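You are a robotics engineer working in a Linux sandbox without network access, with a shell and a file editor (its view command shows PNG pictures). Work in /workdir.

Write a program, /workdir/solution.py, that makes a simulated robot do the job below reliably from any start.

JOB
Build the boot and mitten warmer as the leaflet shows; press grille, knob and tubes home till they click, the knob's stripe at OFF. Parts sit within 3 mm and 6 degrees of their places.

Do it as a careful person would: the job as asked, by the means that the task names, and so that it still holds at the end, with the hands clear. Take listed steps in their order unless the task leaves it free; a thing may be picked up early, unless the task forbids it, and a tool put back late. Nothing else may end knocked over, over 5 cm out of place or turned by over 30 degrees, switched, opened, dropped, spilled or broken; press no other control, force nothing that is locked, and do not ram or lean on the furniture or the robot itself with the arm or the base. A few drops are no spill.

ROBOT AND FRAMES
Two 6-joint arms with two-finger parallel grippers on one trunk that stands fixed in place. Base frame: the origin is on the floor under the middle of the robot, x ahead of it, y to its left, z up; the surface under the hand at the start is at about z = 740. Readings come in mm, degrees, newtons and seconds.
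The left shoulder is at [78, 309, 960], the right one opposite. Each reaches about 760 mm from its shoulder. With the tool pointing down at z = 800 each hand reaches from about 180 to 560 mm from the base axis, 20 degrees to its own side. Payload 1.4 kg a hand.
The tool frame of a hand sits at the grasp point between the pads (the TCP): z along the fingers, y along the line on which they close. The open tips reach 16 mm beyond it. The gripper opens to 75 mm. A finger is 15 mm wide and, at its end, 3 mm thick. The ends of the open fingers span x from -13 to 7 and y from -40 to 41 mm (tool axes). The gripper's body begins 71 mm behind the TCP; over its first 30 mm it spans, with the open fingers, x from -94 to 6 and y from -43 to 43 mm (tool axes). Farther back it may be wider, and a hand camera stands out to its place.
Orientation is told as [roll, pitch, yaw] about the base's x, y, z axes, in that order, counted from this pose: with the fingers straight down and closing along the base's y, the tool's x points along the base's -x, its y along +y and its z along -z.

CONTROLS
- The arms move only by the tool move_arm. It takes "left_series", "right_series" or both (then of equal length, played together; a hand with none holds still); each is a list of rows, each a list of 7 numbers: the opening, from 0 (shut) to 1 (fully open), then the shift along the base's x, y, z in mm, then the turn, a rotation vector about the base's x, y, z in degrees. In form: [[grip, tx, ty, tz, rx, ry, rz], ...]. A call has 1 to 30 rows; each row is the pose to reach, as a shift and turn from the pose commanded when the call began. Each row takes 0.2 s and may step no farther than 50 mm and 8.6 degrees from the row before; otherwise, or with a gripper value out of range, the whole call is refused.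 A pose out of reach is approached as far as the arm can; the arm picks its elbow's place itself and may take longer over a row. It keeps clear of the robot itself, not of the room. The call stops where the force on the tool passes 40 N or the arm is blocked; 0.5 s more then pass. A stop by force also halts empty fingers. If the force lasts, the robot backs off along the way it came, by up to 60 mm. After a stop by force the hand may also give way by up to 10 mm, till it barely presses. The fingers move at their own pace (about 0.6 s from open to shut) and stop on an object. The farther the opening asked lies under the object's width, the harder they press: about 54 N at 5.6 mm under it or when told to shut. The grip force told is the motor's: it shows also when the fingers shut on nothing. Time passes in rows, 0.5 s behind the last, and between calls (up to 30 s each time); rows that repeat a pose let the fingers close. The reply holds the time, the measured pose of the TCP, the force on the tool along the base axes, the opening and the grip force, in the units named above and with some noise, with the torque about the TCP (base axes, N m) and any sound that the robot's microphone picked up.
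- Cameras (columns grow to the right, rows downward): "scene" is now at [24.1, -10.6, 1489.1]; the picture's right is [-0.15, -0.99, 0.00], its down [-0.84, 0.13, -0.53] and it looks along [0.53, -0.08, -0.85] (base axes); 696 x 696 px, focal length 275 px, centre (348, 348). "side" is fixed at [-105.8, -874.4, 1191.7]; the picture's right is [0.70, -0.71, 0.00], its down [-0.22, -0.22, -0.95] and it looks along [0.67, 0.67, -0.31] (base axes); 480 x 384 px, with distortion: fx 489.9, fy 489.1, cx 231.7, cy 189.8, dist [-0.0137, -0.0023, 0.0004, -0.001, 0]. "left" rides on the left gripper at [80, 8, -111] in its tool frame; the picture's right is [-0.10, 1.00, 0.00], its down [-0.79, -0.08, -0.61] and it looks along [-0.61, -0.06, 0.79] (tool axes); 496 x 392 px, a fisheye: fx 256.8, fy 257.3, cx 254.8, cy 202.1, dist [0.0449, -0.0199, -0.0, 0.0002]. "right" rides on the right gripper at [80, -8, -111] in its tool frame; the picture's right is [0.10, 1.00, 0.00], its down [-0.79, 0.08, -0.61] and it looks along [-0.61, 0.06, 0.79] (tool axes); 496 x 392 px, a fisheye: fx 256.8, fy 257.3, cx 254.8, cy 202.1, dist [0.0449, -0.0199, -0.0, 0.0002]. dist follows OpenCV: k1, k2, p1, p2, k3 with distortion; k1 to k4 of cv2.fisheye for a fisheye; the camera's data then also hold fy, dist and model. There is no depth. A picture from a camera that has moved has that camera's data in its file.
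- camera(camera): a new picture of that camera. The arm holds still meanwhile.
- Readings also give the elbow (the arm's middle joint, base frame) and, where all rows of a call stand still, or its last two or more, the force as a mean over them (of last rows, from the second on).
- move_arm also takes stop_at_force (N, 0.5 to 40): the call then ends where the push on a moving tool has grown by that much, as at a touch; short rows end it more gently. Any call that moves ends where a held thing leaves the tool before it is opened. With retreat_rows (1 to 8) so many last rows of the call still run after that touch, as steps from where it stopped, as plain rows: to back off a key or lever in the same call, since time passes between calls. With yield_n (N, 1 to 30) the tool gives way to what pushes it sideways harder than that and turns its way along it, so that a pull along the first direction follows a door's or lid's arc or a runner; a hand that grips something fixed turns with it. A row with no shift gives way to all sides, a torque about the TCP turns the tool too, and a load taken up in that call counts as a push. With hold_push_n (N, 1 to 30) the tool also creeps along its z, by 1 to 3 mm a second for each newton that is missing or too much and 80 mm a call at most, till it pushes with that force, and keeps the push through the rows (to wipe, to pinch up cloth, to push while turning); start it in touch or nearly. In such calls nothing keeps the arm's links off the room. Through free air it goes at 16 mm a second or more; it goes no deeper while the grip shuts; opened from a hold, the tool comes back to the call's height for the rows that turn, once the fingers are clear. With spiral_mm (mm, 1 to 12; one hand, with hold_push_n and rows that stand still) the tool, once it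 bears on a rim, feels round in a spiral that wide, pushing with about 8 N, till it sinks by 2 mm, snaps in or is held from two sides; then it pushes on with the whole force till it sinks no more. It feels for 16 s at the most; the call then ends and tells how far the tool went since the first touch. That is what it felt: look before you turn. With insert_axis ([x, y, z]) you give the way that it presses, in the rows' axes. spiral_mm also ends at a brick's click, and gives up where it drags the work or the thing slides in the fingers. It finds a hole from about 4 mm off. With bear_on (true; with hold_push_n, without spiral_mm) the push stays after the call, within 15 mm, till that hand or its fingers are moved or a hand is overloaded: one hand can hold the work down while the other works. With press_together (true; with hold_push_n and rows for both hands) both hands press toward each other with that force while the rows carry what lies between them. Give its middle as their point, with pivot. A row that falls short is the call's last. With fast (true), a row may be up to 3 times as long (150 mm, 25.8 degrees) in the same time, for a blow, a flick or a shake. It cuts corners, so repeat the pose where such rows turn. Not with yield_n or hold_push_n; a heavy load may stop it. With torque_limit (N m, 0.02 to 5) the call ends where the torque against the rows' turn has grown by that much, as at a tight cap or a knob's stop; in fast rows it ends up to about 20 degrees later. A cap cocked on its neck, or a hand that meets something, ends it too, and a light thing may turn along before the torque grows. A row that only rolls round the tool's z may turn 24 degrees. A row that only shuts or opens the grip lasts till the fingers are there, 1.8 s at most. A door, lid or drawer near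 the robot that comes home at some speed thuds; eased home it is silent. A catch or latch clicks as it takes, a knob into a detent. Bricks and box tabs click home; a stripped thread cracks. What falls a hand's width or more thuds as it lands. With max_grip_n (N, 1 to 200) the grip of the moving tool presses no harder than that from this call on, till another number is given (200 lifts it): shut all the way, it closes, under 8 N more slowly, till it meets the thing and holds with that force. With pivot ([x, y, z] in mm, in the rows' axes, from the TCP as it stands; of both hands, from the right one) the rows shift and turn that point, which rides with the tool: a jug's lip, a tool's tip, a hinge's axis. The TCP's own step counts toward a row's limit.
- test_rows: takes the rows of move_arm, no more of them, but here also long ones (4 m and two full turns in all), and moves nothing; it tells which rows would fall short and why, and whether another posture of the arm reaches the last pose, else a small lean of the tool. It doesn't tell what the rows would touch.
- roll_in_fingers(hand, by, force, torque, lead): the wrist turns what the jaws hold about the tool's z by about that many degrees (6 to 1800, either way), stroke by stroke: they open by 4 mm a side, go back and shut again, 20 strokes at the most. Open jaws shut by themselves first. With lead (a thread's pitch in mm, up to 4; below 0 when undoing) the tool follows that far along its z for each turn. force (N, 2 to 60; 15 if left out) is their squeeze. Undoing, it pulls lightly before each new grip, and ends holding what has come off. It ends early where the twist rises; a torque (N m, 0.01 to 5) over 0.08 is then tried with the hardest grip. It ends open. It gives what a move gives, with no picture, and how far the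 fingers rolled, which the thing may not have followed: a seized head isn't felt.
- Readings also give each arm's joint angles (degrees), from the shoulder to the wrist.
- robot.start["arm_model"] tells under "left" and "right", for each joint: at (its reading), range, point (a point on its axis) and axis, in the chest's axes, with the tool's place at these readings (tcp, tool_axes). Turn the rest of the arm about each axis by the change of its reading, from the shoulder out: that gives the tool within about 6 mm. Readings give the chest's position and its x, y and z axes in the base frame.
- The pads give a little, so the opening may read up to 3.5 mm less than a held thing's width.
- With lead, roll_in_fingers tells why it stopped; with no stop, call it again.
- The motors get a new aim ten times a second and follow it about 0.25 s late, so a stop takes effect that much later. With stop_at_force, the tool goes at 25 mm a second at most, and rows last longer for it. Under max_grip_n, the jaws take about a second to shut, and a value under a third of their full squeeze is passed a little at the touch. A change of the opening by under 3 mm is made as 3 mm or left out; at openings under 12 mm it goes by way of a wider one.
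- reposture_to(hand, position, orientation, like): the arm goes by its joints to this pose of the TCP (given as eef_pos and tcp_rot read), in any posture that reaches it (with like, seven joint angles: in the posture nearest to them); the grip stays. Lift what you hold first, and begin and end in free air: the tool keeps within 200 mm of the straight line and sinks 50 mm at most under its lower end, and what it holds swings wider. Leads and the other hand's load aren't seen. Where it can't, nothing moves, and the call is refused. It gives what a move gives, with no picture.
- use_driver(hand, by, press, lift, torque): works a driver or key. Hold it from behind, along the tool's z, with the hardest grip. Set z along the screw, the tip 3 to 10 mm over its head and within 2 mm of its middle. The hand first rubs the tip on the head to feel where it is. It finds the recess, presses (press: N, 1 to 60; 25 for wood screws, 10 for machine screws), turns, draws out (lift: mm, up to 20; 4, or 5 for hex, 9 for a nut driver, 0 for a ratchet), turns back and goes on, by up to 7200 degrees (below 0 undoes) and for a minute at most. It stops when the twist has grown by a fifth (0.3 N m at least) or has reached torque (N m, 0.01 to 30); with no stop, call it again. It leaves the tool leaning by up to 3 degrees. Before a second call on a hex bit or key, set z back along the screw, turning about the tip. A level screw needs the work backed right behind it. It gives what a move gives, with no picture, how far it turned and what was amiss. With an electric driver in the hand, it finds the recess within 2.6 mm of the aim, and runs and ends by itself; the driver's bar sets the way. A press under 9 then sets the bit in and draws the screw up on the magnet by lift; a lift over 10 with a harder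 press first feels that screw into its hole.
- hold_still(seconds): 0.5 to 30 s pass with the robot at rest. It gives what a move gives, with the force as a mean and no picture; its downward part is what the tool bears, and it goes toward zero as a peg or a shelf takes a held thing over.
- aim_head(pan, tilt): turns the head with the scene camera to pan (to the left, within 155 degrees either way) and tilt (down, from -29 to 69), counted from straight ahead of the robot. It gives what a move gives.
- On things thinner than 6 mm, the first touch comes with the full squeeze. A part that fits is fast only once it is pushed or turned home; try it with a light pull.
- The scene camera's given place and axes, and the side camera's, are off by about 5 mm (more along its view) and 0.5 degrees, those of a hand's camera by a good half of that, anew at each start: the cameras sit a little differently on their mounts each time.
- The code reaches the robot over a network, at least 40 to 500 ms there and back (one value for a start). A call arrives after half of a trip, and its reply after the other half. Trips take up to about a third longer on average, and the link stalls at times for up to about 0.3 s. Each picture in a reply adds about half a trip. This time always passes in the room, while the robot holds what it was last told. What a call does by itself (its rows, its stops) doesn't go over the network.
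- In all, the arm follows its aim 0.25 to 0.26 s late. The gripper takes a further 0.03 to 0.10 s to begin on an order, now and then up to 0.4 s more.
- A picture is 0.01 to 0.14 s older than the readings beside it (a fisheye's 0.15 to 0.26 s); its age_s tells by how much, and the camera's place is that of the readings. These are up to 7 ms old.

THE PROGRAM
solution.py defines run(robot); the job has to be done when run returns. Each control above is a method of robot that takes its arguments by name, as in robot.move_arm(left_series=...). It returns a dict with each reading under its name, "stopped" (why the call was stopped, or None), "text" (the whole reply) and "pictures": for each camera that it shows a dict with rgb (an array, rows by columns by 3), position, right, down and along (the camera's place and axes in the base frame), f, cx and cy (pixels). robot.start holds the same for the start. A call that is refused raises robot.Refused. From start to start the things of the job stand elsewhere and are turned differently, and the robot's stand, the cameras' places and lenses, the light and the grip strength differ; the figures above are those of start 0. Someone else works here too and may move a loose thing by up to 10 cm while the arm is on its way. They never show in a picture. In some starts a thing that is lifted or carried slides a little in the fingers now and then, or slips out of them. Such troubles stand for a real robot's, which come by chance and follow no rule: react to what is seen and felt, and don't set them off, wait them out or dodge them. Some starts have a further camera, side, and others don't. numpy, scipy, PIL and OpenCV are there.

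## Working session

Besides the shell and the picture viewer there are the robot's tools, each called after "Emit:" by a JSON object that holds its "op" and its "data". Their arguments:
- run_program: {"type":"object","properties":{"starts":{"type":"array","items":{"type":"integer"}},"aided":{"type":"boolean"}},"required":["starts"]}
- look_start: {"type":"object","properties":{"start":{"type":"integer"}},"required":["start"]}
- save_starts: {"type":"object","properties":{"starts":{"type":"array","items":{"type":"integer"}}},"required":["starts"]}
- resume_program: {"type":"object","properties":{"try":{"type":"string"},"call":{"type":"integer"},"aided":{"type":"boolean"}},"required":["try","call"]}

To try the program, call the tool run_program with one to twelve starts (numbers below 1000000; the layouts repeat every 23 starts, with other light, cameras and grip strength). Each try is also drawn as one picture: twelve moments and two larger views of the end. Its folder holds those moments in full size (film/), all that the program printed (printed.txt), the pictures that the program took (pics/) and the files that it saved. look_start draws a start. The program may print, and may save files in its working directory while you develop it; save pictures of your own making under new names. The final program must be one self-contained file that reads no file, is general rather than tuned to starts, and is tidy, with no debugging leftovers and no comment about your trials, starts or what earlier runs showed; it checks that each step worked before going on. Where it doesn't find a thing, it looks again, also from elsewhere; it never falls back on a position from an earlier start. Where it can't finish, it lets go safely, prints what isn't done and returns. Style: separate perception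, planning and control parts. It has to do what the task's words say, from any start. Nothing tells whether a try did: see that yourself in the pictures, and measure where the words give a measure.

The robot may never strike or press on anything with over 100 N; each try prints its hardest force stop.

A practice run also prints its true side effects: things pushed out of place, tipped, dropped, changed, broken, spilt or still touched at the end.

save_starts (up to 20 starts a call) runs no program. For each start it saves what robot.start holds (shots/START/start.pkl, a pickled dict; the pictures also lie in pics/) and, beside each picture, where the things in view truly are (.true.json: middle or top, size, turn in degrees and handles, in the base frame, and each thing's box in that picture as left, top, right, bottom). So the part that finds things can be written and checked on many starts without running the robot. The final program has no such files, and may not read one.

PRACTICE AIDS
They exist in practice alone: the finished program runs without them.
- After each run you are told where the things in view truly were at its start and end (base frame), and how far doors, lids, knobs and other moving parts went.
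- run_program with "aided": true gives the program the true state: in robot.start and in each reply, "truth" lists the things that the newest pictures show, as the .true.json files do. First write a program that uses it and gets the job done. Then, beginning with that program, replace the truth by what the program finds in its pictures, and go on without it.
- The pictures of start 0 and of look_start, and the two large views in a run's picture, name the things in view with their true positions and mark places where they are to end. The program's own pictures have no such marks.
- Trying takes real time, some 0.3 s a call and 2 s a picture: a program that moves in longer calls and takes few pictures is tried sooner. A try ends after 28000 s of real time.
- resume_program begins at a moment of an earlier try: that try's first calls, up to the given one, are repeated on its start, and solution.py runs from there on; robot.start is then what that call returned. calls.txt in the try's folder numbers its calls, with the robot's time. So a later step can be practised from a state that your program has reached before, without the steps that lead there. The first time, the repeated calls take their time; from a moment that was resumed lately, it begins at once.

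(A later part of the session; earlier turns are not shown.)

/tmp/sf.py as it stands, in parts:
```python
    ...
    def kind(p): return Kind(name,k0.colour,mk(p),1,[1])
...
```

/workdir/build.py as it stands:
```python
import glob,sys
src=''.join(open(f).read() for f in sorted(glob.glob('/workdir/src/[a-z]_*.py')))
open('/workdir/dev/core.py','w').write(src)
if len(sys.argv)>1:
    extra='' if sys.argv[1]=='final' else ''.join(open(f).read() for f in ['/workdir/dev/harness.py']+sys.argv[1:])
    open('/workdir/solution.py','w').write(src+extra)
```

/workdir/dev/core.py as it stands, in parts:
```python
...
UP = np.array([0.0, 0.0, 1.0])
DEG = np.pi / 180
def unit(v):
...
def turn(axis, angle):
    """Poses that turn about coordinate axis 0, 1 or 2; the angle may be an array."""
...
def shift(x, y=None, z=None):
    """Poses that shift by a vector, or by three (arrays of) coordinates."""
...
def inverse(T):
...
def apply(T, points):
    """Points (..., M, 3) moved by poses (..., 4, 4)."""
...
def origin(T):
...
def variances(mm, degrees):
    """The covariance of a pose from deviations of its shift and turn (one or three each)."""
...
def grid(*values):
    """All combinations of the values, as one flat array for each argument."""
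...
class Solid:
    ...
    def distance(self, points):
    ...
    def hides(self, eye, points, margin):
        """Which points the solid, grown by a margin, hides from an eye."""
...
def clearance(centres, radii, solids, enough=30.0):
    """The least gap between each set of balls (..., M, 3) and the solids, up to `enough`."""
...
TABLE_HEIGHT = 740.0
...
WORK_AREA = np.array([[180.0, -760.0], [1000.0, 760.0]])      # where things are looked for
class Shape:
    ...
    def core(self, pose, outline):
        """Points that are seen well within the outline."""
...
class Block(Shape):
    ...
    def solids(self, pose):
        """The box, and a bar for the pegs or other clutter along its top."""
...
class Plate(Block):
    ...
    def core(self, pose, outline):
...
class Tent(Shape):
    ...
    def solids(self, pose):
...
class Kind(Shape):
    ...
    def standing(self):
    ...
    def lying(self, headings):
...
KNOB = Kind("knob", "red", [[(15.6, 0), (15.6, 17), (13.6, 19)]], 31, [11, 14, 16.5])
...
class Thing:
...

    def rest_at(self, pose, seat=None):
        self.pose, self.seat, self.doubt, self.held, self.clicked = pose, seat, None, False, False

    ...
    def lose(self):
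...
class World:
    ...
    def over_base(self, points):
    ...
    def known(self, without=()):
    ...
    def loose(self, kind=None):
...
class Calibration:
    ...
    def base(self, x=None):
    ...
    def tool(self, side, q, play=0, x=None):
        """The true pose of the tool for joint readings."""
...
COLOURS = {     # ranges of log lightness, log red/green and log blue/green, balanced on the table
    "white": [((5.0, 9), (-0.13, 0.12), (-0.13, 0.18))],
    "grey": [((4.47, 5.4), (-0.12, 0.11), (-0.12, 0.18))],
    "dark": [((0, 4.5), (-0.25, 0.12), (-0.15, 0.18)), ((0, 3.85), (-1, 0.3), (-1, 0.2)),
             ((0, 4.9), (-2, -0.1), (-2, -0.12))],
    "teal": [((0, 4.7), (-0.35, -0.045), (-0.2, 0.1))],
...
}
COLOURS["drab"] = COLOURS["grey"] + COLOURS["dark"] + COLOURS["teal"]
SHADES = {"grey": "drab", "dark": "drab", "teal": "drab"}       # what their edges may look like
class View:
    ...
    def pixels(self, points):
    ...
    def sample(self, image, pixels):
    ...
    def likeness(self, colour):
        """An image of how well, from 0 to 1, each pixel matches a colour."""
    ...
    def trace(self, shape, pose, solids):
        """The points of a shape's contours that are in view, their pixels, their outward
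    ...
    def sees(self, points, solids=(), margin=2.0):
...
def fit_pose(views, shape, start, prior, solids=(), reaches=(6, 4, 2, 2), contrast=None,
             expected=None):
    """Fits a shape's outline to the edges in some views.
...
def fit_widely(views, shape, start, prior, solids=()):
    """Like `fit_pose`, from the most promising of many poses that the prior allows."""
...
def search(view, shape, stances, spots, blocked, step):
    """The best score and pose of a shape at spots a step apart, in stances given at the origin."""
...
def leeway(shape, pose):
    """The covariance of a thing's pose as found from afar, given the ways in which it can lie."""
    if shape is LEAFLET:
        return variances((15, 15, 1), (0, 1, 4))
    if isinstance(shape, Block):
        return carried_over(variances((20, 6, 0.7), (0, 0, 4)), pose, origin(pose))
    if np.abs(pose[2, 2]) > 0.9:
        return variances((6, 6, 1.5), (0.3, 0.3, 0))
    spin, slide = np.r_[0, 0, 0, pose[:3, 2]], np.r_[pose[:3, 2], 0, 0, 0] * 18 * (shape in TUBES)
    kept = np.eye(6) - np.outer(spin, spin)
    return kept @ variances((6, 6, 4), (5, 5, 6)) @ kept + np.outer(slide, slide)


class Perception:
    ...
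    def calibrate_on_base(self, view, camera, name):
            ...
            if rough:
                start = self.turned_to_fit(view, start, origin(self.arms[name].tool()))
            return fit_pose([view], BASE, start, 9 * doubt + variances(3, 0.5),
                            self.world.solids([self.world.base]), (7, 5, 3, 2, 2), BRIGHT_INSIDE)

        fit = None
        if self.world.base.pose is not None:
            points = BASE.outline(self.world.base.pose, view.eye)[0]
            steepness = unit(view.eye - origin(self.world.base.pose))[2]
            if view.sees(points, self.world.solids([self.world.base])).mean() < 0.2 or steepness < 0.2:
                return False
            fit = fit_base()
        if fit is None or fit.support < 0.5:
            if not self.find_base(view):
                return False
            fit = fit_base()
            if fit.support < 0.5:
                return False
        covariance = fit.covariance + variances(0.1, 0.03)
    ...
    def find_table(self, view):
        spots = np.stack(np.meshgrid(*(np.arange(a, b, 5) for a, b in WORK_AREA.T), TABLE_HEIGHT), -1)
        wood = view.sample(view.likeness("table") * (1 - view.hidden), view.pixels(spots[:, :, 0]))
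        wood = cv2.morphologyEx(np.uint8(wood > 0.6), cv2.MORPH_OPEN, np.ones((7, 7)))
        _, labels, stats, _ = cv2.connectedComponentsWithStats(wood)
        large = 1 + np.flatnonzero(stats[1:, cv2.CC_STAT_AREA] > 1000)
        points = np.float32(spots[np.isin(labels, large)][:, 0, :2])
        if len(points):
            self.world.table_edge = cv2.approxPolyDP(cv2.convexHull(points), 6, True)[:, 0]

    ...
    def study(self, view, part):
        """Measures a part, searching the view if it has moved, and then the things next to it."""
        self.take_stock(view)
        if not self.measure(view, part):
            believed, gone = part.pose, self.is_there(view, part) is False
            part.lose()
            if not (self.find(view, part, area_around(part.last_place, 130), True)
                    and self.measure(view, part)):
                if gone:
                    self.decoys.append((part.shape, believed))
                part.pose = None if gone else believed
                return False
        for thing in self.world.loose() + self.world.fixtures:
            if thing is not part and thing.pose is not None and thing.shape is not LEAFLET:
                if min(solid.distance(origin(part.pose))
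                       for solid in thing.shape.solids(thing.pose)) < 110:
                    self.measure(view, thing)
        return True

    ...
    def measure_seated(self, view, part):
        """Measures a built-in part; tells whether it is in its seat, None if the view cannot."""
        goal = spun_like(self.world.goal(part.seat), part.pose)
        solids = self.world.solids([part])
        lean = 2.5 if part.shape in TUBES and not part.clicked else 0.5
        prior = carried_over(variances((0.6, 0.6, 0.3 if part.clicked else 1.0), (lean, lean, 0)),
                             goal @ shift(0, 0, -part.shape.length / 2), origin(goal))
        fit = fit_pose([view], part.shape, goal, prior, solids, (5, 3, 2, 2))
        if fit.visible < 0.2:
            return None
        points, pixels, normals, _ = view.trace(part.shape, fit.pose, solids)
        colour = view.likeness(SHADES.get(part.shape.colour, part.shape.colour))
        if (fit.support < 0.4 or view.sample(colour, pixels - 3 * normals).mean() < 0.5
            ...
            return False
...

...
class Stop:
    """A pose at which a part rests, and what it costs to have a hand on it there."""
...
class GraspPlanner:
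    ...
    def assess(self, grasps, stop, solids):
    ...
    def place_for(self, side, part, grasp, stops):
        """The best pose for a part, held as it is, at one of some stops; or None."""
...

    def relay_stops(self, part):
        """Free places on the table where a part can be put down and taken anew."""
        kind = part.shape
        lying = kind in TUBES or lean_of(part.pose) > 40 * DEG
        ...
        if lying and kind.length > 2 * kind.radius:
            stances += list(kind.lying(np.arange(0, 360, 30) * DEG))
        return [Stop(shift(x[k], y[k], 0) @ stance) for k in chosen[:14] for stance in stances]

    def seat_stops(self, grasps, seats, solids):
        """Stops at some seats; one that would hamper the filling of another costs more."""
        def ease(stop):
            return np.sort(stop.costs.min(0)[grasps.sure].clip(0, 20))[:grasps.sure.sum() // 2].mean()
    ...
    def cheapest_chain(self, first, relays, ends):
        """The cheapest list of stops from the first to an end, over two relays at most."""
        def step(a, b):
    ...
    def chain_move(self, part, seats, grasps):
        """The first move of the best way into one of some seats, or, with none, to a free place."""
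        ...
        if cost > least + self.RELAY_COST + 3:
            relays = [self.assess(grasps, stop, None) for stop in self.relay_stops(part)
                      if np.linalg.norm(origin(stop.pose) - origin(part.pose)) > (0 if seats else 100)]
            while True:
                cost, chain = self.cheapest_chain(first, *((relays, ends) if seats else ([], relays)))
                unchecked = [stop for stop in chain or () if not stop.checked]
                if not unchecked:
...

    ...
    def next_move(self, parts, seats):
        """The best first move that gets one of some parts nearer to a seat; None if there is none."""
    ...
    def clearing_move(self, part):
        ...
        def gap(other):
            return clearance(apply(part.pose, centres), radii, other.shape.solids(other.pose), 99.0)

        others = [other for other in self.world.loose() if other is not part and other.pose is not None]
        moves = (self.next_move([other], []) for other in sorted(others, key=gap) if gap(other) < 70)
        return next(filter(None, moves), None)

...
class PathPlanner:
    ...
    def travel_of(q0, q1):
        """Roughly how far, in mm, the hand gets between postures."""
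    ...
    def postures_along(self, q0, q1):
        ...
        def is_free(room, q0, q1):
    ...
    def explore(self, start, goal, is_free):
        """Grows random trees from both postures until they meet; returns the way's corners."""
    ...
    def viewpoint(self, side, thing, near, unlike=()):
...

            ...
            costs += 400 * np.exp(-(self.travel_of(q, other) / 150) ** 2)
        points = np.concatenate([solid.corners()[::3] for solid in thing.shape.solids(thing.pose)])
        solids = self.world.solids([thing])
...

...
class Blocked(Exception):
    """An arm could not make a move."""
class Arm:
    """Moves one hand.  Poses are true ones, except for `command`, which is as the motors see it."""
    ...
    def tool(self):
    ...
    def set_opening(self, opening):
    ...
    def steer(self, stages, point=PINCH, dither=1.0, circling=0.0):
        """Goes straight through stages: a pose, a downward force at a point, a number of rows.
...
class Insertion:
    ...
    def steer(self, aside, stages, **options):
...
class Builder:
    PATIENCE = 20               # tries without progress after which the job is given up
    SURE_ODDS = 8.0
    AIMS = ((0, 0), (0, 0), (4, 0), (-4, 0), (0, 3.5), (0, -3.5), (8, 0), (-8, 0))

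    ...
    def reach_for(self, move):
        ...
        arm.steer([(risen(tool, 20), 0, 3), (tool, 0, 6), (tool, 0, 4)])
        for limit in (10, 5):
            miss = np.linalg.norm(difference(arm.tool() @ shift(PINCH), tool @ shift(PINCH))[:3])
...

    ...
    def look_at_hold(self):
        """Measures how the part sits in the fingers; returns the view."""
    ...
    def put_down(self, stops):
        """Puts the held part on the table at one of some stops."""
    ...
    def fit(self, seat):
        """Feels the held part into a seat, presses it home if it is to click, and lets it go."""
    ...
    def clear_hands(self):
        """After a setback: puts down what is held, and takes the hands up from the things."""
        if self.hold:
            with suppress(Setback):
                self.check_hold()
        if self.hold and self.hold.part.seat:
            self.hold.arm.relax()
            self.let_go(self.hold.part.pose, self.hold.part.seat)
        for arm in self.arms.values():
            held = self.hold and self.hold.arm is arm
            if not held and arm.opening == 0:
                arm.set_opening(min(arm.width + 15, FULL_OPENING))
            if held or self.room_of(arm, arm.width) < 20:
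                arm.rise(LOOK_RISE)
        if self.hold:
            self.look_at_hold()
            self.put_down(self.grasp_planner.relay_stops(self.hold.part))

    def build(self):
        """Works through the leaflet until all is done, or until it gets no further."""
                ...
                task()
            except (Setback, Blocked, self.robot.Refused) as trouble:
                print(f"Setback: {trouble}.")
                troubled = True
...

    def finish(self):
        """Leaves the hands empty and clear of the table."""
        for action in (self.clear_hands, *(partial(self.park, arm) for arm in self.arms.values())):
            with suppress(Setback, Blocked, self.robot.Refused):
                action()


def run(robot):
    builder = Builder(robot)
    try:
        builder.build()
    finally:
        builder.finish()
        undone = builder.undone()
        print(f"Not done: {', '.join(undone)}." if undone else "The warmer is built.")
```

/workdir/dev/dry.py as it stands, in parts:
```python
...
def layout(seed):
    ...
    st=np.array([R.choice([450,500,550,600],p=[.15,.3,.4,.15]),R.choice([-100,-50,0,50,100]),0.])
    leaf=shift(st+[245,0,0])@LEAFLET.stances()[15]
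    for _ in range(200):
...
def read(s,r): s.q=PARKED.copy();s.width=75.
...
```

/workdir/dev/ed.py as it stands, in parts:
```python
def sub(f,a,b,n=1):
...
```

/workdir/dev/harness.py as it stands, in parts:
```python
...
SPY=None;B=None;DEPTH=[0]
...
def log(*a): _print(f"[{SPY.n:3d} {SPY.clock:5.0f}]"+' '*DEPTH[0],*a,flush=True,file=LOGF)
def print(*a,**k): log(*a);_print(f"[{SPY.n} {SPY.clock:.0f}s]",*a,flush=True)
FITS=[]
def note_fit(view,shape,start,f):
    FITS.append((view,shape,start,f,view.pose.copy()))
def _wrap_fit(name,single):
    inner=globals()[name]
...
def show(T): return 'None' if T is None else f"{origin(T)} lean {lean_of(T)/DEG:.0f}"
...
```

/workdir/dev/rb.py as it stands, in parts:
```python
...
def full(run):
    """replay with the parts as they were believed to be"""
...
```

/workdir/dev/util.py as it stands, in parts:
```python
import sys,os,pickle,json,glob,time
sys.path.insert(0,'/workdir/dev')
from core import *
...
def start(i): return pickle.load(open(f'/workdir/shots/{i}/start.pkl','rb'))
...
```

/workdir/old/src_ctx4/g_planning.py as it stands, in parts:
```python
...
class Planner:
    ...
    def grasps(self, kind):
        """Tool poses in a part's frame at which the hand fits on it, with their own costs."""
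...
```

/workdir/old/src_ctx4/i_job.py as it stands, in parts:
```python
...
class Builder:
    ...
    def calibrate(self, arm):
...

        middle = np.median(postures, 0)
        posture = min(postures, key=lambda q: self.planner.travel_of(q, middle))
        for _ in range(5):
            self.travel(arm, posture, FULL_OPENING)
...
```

```bash
cd /workdir/dev; sed -i 's/leaf=shift(st+\[245,0,0\])@LEAFLET.stances()\[15\]/leaf=shift(st+[R.uniform(230,310),R.uniform(-130,130),0])@LEAFLET.stances()[R.integers(10,21)]/' dry.py; mkdir -p /tmp/dry1; cp core.py util.py dry.py /tmp/dry1/; sed -i "s#/workdir/dev#/tmp/dry1#" /tmp/dry1/util.py; cd /tmp/dry1; (OMP_NUM_THREADS=1 nohup python dry.py 100 170 > a.txt 2>&1 &); (OMP_NUM_THREADS=1 nohup python dry.py 200 270 > b.txt 2>&1 &); cd /workdir; grep -n '.\{101,\}' src/*.py | cut -c1-170; python - <<'E'
import re,ast
s=open('/workdir/dev/core.py').read();t=ast.parse(s)
names=[]
for n in ast.walk(t):
    if isinstance(n,(ast.FunctionDef,ast.ClassDef)): names.append(n.name)
    if isinstance(n,ast.Assign):
        for x in n.targets:
            for y in ast.walk(x):
                if isinstance(y,ast.Name) and y.id.isupper(): names.append(y.id)
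                if isinstance(y,ast.Attribute): names.append(y.attr)
    if isinstance(n,(ast.Import,ast.ImportFrom)): names+=[a.asname or a.name for a in n.names]
print([n for n in set(names) if len(re.findall(r'\b'+n+r'\b',s))<2])
for f in ast.walk(t):
    if isinstance(f,ast.FunctionDef):
        st={y.id for y in ast.walk(f) if isinstance(y,ast.Name) and isinstance(y.ctx,ast.Store)}|{a.arg for a in f.args.args}
        ld={y.id for y in ast.walk(f) if isinstance(y,ast.Name) and isinstance(y.ctx,ast.Load)}
        u=st-ld-{'_','self'}
        if u: print(f.name,u)
E
```

```text
src/c_kit.py:344:        pitching = np.r_[0, 0, 0, np.cross(way, UP)] * (0.01 + 1.5 * slope_spread + 0.15 * abs(slope))
src/c_kit.py:345:        return pose, variances((8, 8, 0.6 + 1.5 * height_spread), (0, 0, 4)) + np.outer(pitching, pitching)
src/c_kit.py:365:        solids = [solid for thing in self.known(without) for solid in thing.shape.solids(thing.pose)]
src/c_kit.py:366:        if self.base.pose is not None and not any(part.seat for part in self.parts if part.shape is KNOB):
src/e_vision.py:77:        ends = np.int32(np.round(self.pixels(points[:, None] + directions[:, None] * [[-2.5], [2.5]])))
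src/e_vision.py:104:            matches = [np.min([np.minimum(tone - low, high - tone) / blur for tone, (low, high), blur
src/e_vision.py:189:    offsets = steps[best] + np.clip((before - after) / (2 * (before - 2 * peak + after) - 1e-6), -1, 1)
src/e_vision.py:258:    fits = [fit_pose(views, shape, pose, prior, solids, (3, 2, 2), expected=start) for pose in starts]
src/f_perception.py:24:        return view.sample(view.rgb, pixels)[..., 1:].mean(-1) * (1 - view.sample(view.hidden, pixels))
src/f_perception.py:135:            if view.sees(points, self.world.solids([self.world.base])).mean() < 0.2 or steepness < 0.2:
src/f_perception.py:190:        spots = np.stack(np.meshgrid(*(np.arange(a, b, 5) for a, b in WORK_AREA.T), TABLE_HEIGHT), -1)
src/f_perception.py:224:        on_base = isinstance(thing.shape, Kind) and self.world.over_base(origin(thing.pose)[None])[0]
src/f_perception.py:261:            pose = fit_widely([view], shape, pose, leeway(shape, pose), self.world.solids([thing])).pose
src/f_perception.py:275:        things = sorted(self.world.fixtures + self.world.loose(), key=lambda t: order.index(t.shape))
src/f_perception.py:320:            rested = fit_pose([view], thing.shape, fit.pose, doubt, solids, (3, 2, 2), None, expected)
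src/g_planning.py:39:            more = grid(np.r_[-90:-41:12, 42:91:12], kind.holds[::2], 0, [0, -18, 18, -36, 36], [3, 6])
src/g_planning.py:48:        openings = (kind.width + 26 * np.abs(np.sin(skew * DEG))) / np.cos(skew * DEG) + 12 - short / 2
src/g_planning.py:150:            costs[:, k] += 3 * np.any([solid.hides(origin(stop.pose), eyes, 0) for solid in solids], 0)
src/g_planning.py:190:            stances += list(kind.standing() @ turn(2, np.arange(0, 360 if kind is KNOB else 1, 45) * DEG))
src/g_planning.py:198:            return np.sort(stop.costs.min(0)[grasps.sure].clip(0, 20))[:grasps.sure.sum() // 2].mean()
src/g_planning.py:235:                      if np.linalg.norm(origin(stop.pose) - origin(part.pose)) > (0 if seats else 100)]
src/g_planning.py:237:                cost, chain = self.cheapest_chain(first, *((relays, ends) if seats else ([], relays)))
src/g_planning.py:251:        """The best first move that gets one of some parts nearer to a seat; None if there is none."""
src/g_planning.py:255:                moves += filter(None, (self.chain_move(part, seats, self.grasps(part.shape, makeshift))
src/g_planning.py:266:        others = [other for other in self.world.loose() if other is not part and other.pose is not None]
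src/g_planning.py:267:        moves = (self.next_move([other], []) for other in sorted(others, key=gap) if gap(other) < 70)
src/g_planning.py:313:        fine = (margins > min(margins[0, 0] - 0.1, 1)) & (gaps > np.maximum.accumulate(gaps, 1) - 1.5)
src/g_planning.py:331:            corners = list(ends) if is_free(room, *ends) else self.explore(*ends, partial(is_free, room))
src/g_planning.py:334:                q = np.concatenate([self.postures_along(a, b) for a, b in zip(corners, corners[1:])])
src/g_planning.py:409:        ends = apply(inverse(cameras) @ tube.pose, np.outer([-1, 1], UP) * (tube.shape.length / 2 + 6))
src/h_control.py:54:            count = int(max(np.linalg.norm(step[:3]) / 46, np.linalg.norm(step[3:]) / (8 * DEG))) + 1
src/h_control.py:222:                self.steer(here, [(here[2], force, 7), (here[2], force, 3), (here[2], 0, 8)], dither=0.6)
src/i_job.py:85:        postures.sort(key=lambda q, middle=np.median(postures, 0): -self.path_planner.travel_of(q, middle))
src/i_job.py:126:            spots = self.world.spots(WORK_AREA.clip(None, [840, 760]), 25, 10) + (TABLE_HEIGHT + 15) * UP
src/i_job.py:156:        """Takes stock from over the most wanted of some spots; tells which ones that has covered."""
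src/i_job.py:166:        covered = view.sees(spots, self.world.solids()) & (np.linalg.norm(spots - view.eye, axis=1) < 400)
['run']
outline {'eye'}
outwards {'points', 'eye'}
core {'outline'}
contours {'eye'}
measure_seated {'points'}
```

```bash
cd /workdir/dev; cp -r ../src src_034; python - <<'E'
from ed import *
sub('c','''        pitching = np.r_[0, 0, 0, np.cross(way, UP)] * (0.01 + 1.5 * slope_spread + 0.15 * abs(slope))
        return pose, variances((8, 8, 0.6 + 1.5 * height_spread), (0, 0, 4)) + np.outer(pitching, pitching)
''','''        pitch_spread = 0.01 + 1.5 * slope_spread + 0.15 * abs(slope)
        pitching = pitch_spread * np.r_[0, 0, 0, np.cross(way, UP)]
        doubt = variances((8, 8, 0.6 + 1.5 * height_spread), (0, 0, 4))
        return pose, doubt + np.outer(pitching, pitching)
''')
sub('c','''        solids = [solid for thing in self.known(without) for solid in thing.shape.solids(thing.pose)]
        if self.base.pose is not None and not any(part.seat for part in self.parts if part.shape is KNOB):
''','''        solids = [solid for thing in self.known(without) for solid in thing.solids()]
        bare_shaft = not any(part.seat for part in self.parts if part.shape is KNOB)
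        if self.base.pose is not None and bare_shaft:
''')
sub('c','''    def rest_at(self, pose, seat=None):''','''    def solids(self):
        return self.shape.solids(self.pose)

    def rest_at(self, pose, seat=None):''')
sub('e','''        ends = np.int32(np.round(self.pixels(points[:, None] + directions[:, None] * [[-2.5], [2.5]])))
        cv2.polylines(self.rims, list(ends), False, 1, 3)''','''        ends = self.pixels(points[:, None] + directions[:, None] * [[-2.5], [2.5]])
        cv2.polylines(self.rims, list(np.int32(np.round(ends))), False, 1, 3)''')
sub('e','''            matches = [np.min([np.minimum(tone - low, high - tone) / blur for tone, (low, high), blur
                               in zip(self.tones, ranges, (0.25, 0.08, 0.08))], 0)
''','''            matches = [np.min([np.minimum(tone - low, high - tone) / blur
                               for tone, (low, high), blur in zip(self.tones, ranges, TONE_BLUR)], 0)
'''.replace("for tone, (low, high), blur in zip(self.tones, ranges, TONE_BLUR)], 0)","for tone, (low, high), blur in zip(self.tones, ranges, BLURS)], 0)"))
sub('e','''COLOURS["drab"] =''','''BLURS = (0.25, 0.08, 0.08)      # over how much of each of the three a match fades out
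COLOURS["drab"] =''')
sub('e','''    offsets = steps[best] + np.clip((before - after) / (2 * (before - 2 * peak + after) - 1e-6), -1, 1)
''','''    summit = (before - after) / (2 * (before - 2 * peak + after) - 1e-6)
    offsets = steps[best] + summit.clip(-1, 1)
''')
sub('e','''    fits = [fit_pose(views, shape, pose, prior, solids, (3, 2, 2), expected=start) for pose in starts]
''','''    fits = [fit_pose(views, shape, pose, prior, solids, (3, 2, 2), expected=start)
            for pose in starts]
''')
sub('f','''        return view.sample(view.rgb, pixels)[..., 1:].mean(-1) * (1 - view.sample(view.hidden, pixels))
''','''        free = 1 - view.sample(view.hidden, pixels)
        return view.sample(view.rgb, pixels)[..., 1:].mean(-1) * free
''')
sub('f','''            steepness = unit(view.eye - origin(self.world.base.pose))[2]
            if view.sees(points, self.world.solids([self.world.base])).mean() < 0.2 or steepness < 0.2:
''','''            shown = view.sees(points, self.world.solids([self.world.base])).mean()
            steepness = unit(view.eye - origin(self.world.base.pose))[2]
            if shown < 0.2 or steepness < 0.2:
''')
sub('f','''        spots = np.stack(np.meshgrid(*(np.arange(a, b, 5) for a, b in WORK_AREA.T), TABLE_HEIGHT), -1)
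        wood = view.sample(view.likeness("table") * (1 - view.hidden), view.pixels(spots[:, :, 0]))
''','''        x, y = np.meshgrid(*(np.arange(a, b, 5) for a, b in WORK_AREA.T))
        spots = np.stack([x, y, np.full(x.shape, TABLE_HEIGHT)], -1)
        wood = view.sample(view.likeness("table") * (1 - view.hidden), view.pixels(spots))
''')
sub('f','''spots[np.isin(labels, large)][:, 0, :2])''','''spots[np.isin(labels, large)][:, :2])''')
sub('f','''        on_base = isinstance(thing.shape, Kind) and self.world.over_base(origin(thing.pose)[None])[0]
''','''        on_base = isinstance(thing.shape, Kind) and self.world.over_base([origin(thing.pose)])[0]
''')
sub('f','''        if isinstance(shape, Block):
            pose = fit_widely([view], shape, pose, leeway(shape, pose), self.world.solids([thing])).pose
        elif view.fisheye is None:
            level = np.diag([1, 1, 0.3, 0.3, 0.3, 1] if isinstance(shape, Kind) else np.ones(6))
            pose = fit_pose([view], shape, pose, level @ leeway(shape, pose) @ level,
                            self.world.solids([thing]), (3, 2, 2)).pose
''','''        doubt, solids = leeway(shape, pose), self.world.solids([thing])
        if isinstance(shape, Block):
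            pose = fit_widely([view], shape, pose, doubt, solids).pose
        elif view.fisheye is None:
            level = np.diag([1, 1, 0.3, 0.3, 0.3, 1] if isinstance(shape, Kind) else np.ones(6))
            pose = fit_pose([view], shape, pose, level @ doubt @ level, solids, (3, 2, 2)).pose
''')
sub('f','''        things = sorted(self.world.fixtures + self.world.loose(), key=lambda t: order.index(t.shape))
''','''        things = self.world.fixtures + self.world.loose()
        things.sort(key=lambda thing: order.index(thing.shape))
''')
sub('f','''            rested = fit_pose([view], thing.shape, fit.pose, doubt, solids, (3, 2, 2), None, expected)
''','''            rested = fit_pose([view], thing.shape, fit.pose, doubt, solids, (3, 2, 2),
                              expected=expected)
''')
sub('f','''                if min(solid.distance(origin(part.pose))
                       for solid in thing.shape.solids(thing.pose)) < 110:''','''                if min(solid.distance(origin(part.pose)) for solid in thing.solids()) < 110:''')
sub('f','''        points, pixels, normals, _ = view.trace(part.shape, fit.pose, solids)''','''        _, pixels, normals, _ = view.trace(part.shape, fit.pose, solids)''')
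sub('g','''            more = grid(np.r_[-90:-41:12, 42:91:12], kind.holds[::2], 0, [0, -18, 18, -36, 36], [3, 6])
''','''            skews = [0, -18, 18, -36, 36]
            more = grid(np.r_[-90:-41:12, 42:91:12], kind.holds[::2], 0, skews, [3, 6])
''')
sub('g','''        openings = (kind.width + 26 * np.abs(np.sin(skew * DEG))) / np.cos(skew * DEG) + 12 - short / 2
''','''        widths = (kind.width + 26 * np.abs(np.sin(skew * DEG))) / np.cos(skew * DEG)
        openings = widths + 12 - short / 2
''')
sub('g','''            costs[:, k] += 3 * np.any([solid.hides(origin(stop.pose), eyes, 0) for solid in solids], 0)
''','''            hidden = np.any([solid.hides(origin(stop.pose), eyes, 0) for solid in solids], 0)
            costs[:, k] += 3 * hidden
''')
sub('g','''            stances += list(kind.standing() @ turn(2, np.arange(0, 360 if kind is KNOB else 1, 45) * DEG))
''','''            spins = np.arange(0, 360 if kind is KNOB else 1, 45)
            stances += list(kind.standing() @ turn(2, spins * DEG))
''')
sub('g','''            return np.sort(stop.costs.min(0)[grasps.sure].clip(0, 20))[:grasps.sure.sum() // 2].mean()
''','''            costs = np.sort(stop.costs.min(0)[grasps.sure].clip(0, 20))
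            return costs[:len(costs) // 2].mean()
''')
sub('g','''            relays = [self.assess(grasps, stop, None) for stop in self.relay_stops(part)
                      if np.linalg.norm(origin(stop.pose) - origin(part.pose)) > (0 if seats else 100)]
            while True:
                cost, chain = self.cheapest_chain(first, *((relays, ends) if seats else ([], relays)))
''','''            places = [self.assess(grasps, stop, None) for stop in self.relay_stops(part)
                      if seats or np.linalg.norm(origin(stop.pose) - origin(part.pose)) > 100]
            relays, ends = (places, ends) if seats else ([], places)
            while True:
                cost, chain = self.cheapest_chain(first, relays, ends)
''')
sub('g','''        """The best first move that gets one of some parts nearer to a seat; None if there is none."""
''','''        """The best first move that gets one of some parts nearer to a seat; or None."""
''')
sub('g','''                moves += filter(None, (self.chain_move(part, seats, self.grasps(part.shape, makeshift))
                                       for part in parts))
''','''                grasps = self.grasps(parts[0].shape, makeshift)
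                moves += filter(None, (self.chain_move(part, seats, grasps) for part in parts))
''')
sub('g','''            return clearance(apply(part.pose, centres), radii, other.shape.solids(other.pose), 99.0)

        others = [other for other in self.world.loose() if other is not part and other.pose is not None]
        moves = (self.next_move([other], []) for other in sorted(others, key=gap) if gap(other) < 70)
''','''            return clearance(apply(part.pose, centres), radii, other.solids(), 99.0)

        others = [other for other in self.world.loose()
                  if other is not part and other.pose is not None and gap(other) < 70]
        moves = (self.next_move([other], []) for other in sorted(others, key=gap))
''')
sub('g','''        fine = (margins > min(margins[0, 0] - 0.1, 1)) & (gaps > np.maximum.accumulate(gaps, 1) - 1.5)
''','''        fine = margins > min(margins[0, 0] - 0.1, 1)
        fine &= gaps > np.maximum.accumulate(gaps, 1) - 1.5
''')
sub('g','''            corners = list(ends) if is_free(room, *ends) else self.explore(*ends, partial(is_free, room))
''','''            direct = is_free(room, *ends)
            corners = list(ends) if direct else self.explore(*ends, partial(is_free, room))
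''')
sub('g','''np.concatenate([self.postures_along(a, b) for a, b in zip(corners, corners[1:])])''','''np.concatenate(list(map(self.postures_along, corners, corners[1:])))''')
sub('g','''        ends = apply(inverse(cameras) @ tube.pose, np.outer([-1, 1], UP) * (tube.shape.length / 2 + 6))
''','''        reach = tube.shape.length / 2 + 6
        ends = apply(inverse(cameras) @ tube.pose, [-reach * UP, reach * UP])
''')
sub('g','''for solid in thing.shape.solids(thing.pose)])''','''for solid in thing.solids()])''')
sub('h','''            count = int(max(np.linalg.norm(step[:3]) / 46, np.linalg.norm(step[3:]) / (8 * DEG))) + 1
''','''            far, turned = np.linalg.norm(step.reshape(2, 3), axis=1)
            count = int(max(far / 46, turned / (8 * DEG))) + 1
''')
sub('h','''            try:
                self.steer(here, [(here[2], force, 7), (here[2], force, 3), (here[2], 0, 8)], dither=0.6)
''','''            stages = [(here[2], force, 7), (here[2], force, 3), (here[2], 0, 8)]
            try:
                self.steer(here, stages, dither=0.6)
''')
sub('i','''        postures.sort(key=lambda q, middle=np.median(postures, 0): -self.path_planner.travel_of(q, middle))
''','''        middle = np.median(postures, 0)
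        postures.sort(key=lambda q: -self.path_planner.travel_of(q, middle))
''')
sub('i','''            spots = self.world.spots(WORK_AREA.clip(None, [840, 760]), 25, 10) + (TABLE_HEIGHT + 15) * UP
''','''            spots = self.world.spots(self.WITHIN_REACH, 25, 10) + (TABLE_HEIGHT + 15) * UP
''')
sub('i','''    SURE_ODDS = 8.0
''','''    SURE_ODDS = 8.0             # log odds at which a tube's foot counts as known
    WITHIN_REACH = WORK_AREA.clip(None, [840, 760])
''')
sub('i','''        """Takes stock from over the most wanted of some spots; tells which ones that has covered."""''','''        """Takes stock from over the most wanted of some spots; tells which ones it has covered."""''')
sub('i','''        covered = view.sees(spots, self.world.solids()) & (np.linalg.norm(spots - view.eye, axis=1) < 400)
''','''        covered = view.sees(spots, self.world.solids())
        covered &= np.linalg.norm(spots - view.eye, axis=1) < 400
''')
sub('i','for limit in (10, 5):','for limit in (10, 7):')
E
cd ..; python build.py; grep -n '.\{101,\}' src/*.py; cat /tmp/dry1/?.txt
```

```text
100 ok base [552. -83.] -7 moves 17 cpu 45 shoL*23, lonL17, 
200 ok base [453. -90.] 129 moves 16 cpu 36 shoL15, 
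```

```bash
cd /workdir/dev; python - <<'E'
from ed import *
sub('g','''    def relay_stops(self, part):
        """Free places on the table where a part can be put down and taken anew."""
''','''    def relay_stops(self, part, as_it_leans=False):
        """Free places on the table where a part can be put down and taken anew."""
''')
sub('g','''            stances += list(kind.lying(np.arange(0, 360, 30) * DEG))
''','''            stances += list(kind.lying(np.arange(0, 360, 30) * DEG))
        if as_it_leans:
            lowest = apply(part.pose, np.concatenate(kind.hulls))[:, 2].min()
            landed = shift(*-origin(part.pose)[:2], TABLE_HEIGHT - lowest) @ part.pose
            stances = turn(2, np.arange(0, 360, 30) * DEG) @ landed
''')
sub('i','''        if self.hold:
            self.look_at_hold()
            self.put_down(self.grasp_planner.relay_stops(self.hold.part))
''','''        if self.hold:
            self.look_at_hold()
            self.put_away()

    def put_away(self):
        """Puts the held part on a free place; if need be just as it leans, so that it topples."""
        hold, planner = self.hold, self.grasp_planner
        stops = planner.relay_stops(hold.part)
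        pose = planner.place_for(hold.arm.side, hold.part, hold.grasp, stops)
        if pose is not None:
            self.put_down([Stop(pose)])
        else:
            self.put_down(planner.relay_stops(hold.part, as_it_leans=True))
            hold.part.lose()
''')
sub('i','''            except (Setback, Blocked, self.robot.Refused) as trouble:
''','''            except Exception as trouble:        # whatever it is, the step is taken anew
''')
sub('i','''            with suppress(Setback, Blocked, self.robot.Refused):
                action()
''','''            with suppress(Exception):
                action()
''')
sub('i','''    builder = Builder(robot)
    try:
        builder.build()
    finally:
        builder.finish()
        undone = builder.undone()
        print(f"Not done: {', '.join(undone)}." if undone else "The warmer is built.")
''','''    builder = Builder(robot)
    builder.build()
    builder.finish()
    undone = builder.undone()
    print(f"Not done: {', '.join(undone)}." if undone else "The warmer is built.")
''')
sub('/workdir/dev/harness.py','''def print(*a,**k): log(*a);_print(f"[{SPY.n} {SPY.clock:.0f}s]",*a,flush=True)
''','''def print(*a,**k):
    log(*a);_print(f"[{SPY.n} {SPY.clock:.0f}s]",*a,flush=True)
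    e=sys.exc_info()[1]
    if e is not None and not isinstance(e,(Setback,Blocked)): log(traceback.format_exc());_print('TRACEBACK in log')
''')
E
cat > drop.py <<'E'
# drop experiment: lets chosen parts go in mid-carry, as a slip would
import re as _re
DR=np.random.default_rng(int(_re.search(r'start(\d+)',os.getcwd())[1]))
DROPS=list(DR.choice(['impeller','grille','knob','cartridge','short tube','mitten nozzle','long tube','boot nozzle'],3,replace=False))
_follow=Arm.follow
def follow(self,postures,gaps,opening=None):
    if B.hold and B.hold.arm is self and B.hold.part.shape.name in DROPS and len(postures)>6:
        DROPS.remove(B.hold.part.shape.name);k=int(DR.uniform(0.0,0.95)*(len(postures)-4))+2
        _follow(self,postures[:k],gaps[:k])
        _print('DROP',B.hold.part.shape.name,show(self.tool()@inverse(B.hold.grasp)));log('DROP',B.hold.part.shape.name,show(self.tool()@inverse(B.hold.grasp)))
        _follow(self,postures[k-1:k+3],gaps[k-1:k+3],min(self.width+25,75));self.set_opening(0)
        raise Blocked('dropped')
    _follow(self,postures,gaps,opening)
Arm.follow=follow
E
cd ..; python build.py dev/drop.py; cd dev; python smoke.py 034_start36 130; cat /tmp/dry1/?.txt
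```

```text
agreed up to call 131 undone 9
100 ok base [552. -83.] -7 moves 17 cpu 45 shoL*23, lonL17, 
101 FAIL long tube base [618.  93.] -70 moves 12 cpu 37 shoL*32, ['the long tube cannot be reached x20']
200 ok base [453. -90.] 129 moves 16 cpu 36 shoL15, 
201 ok base [578. -65.] -90 moves 18 cpu 30 shoL*27, lonL*21, booR*44, ['gap -4@29/30']
202 ok base [499. -26.] -90 moves 16 cpu 35 lonL16, 
203 FAIL long tube base [482. 119.] -90 moves 12 cpu 31 shoL*20, ['the long tube cannot be reached x20']
```

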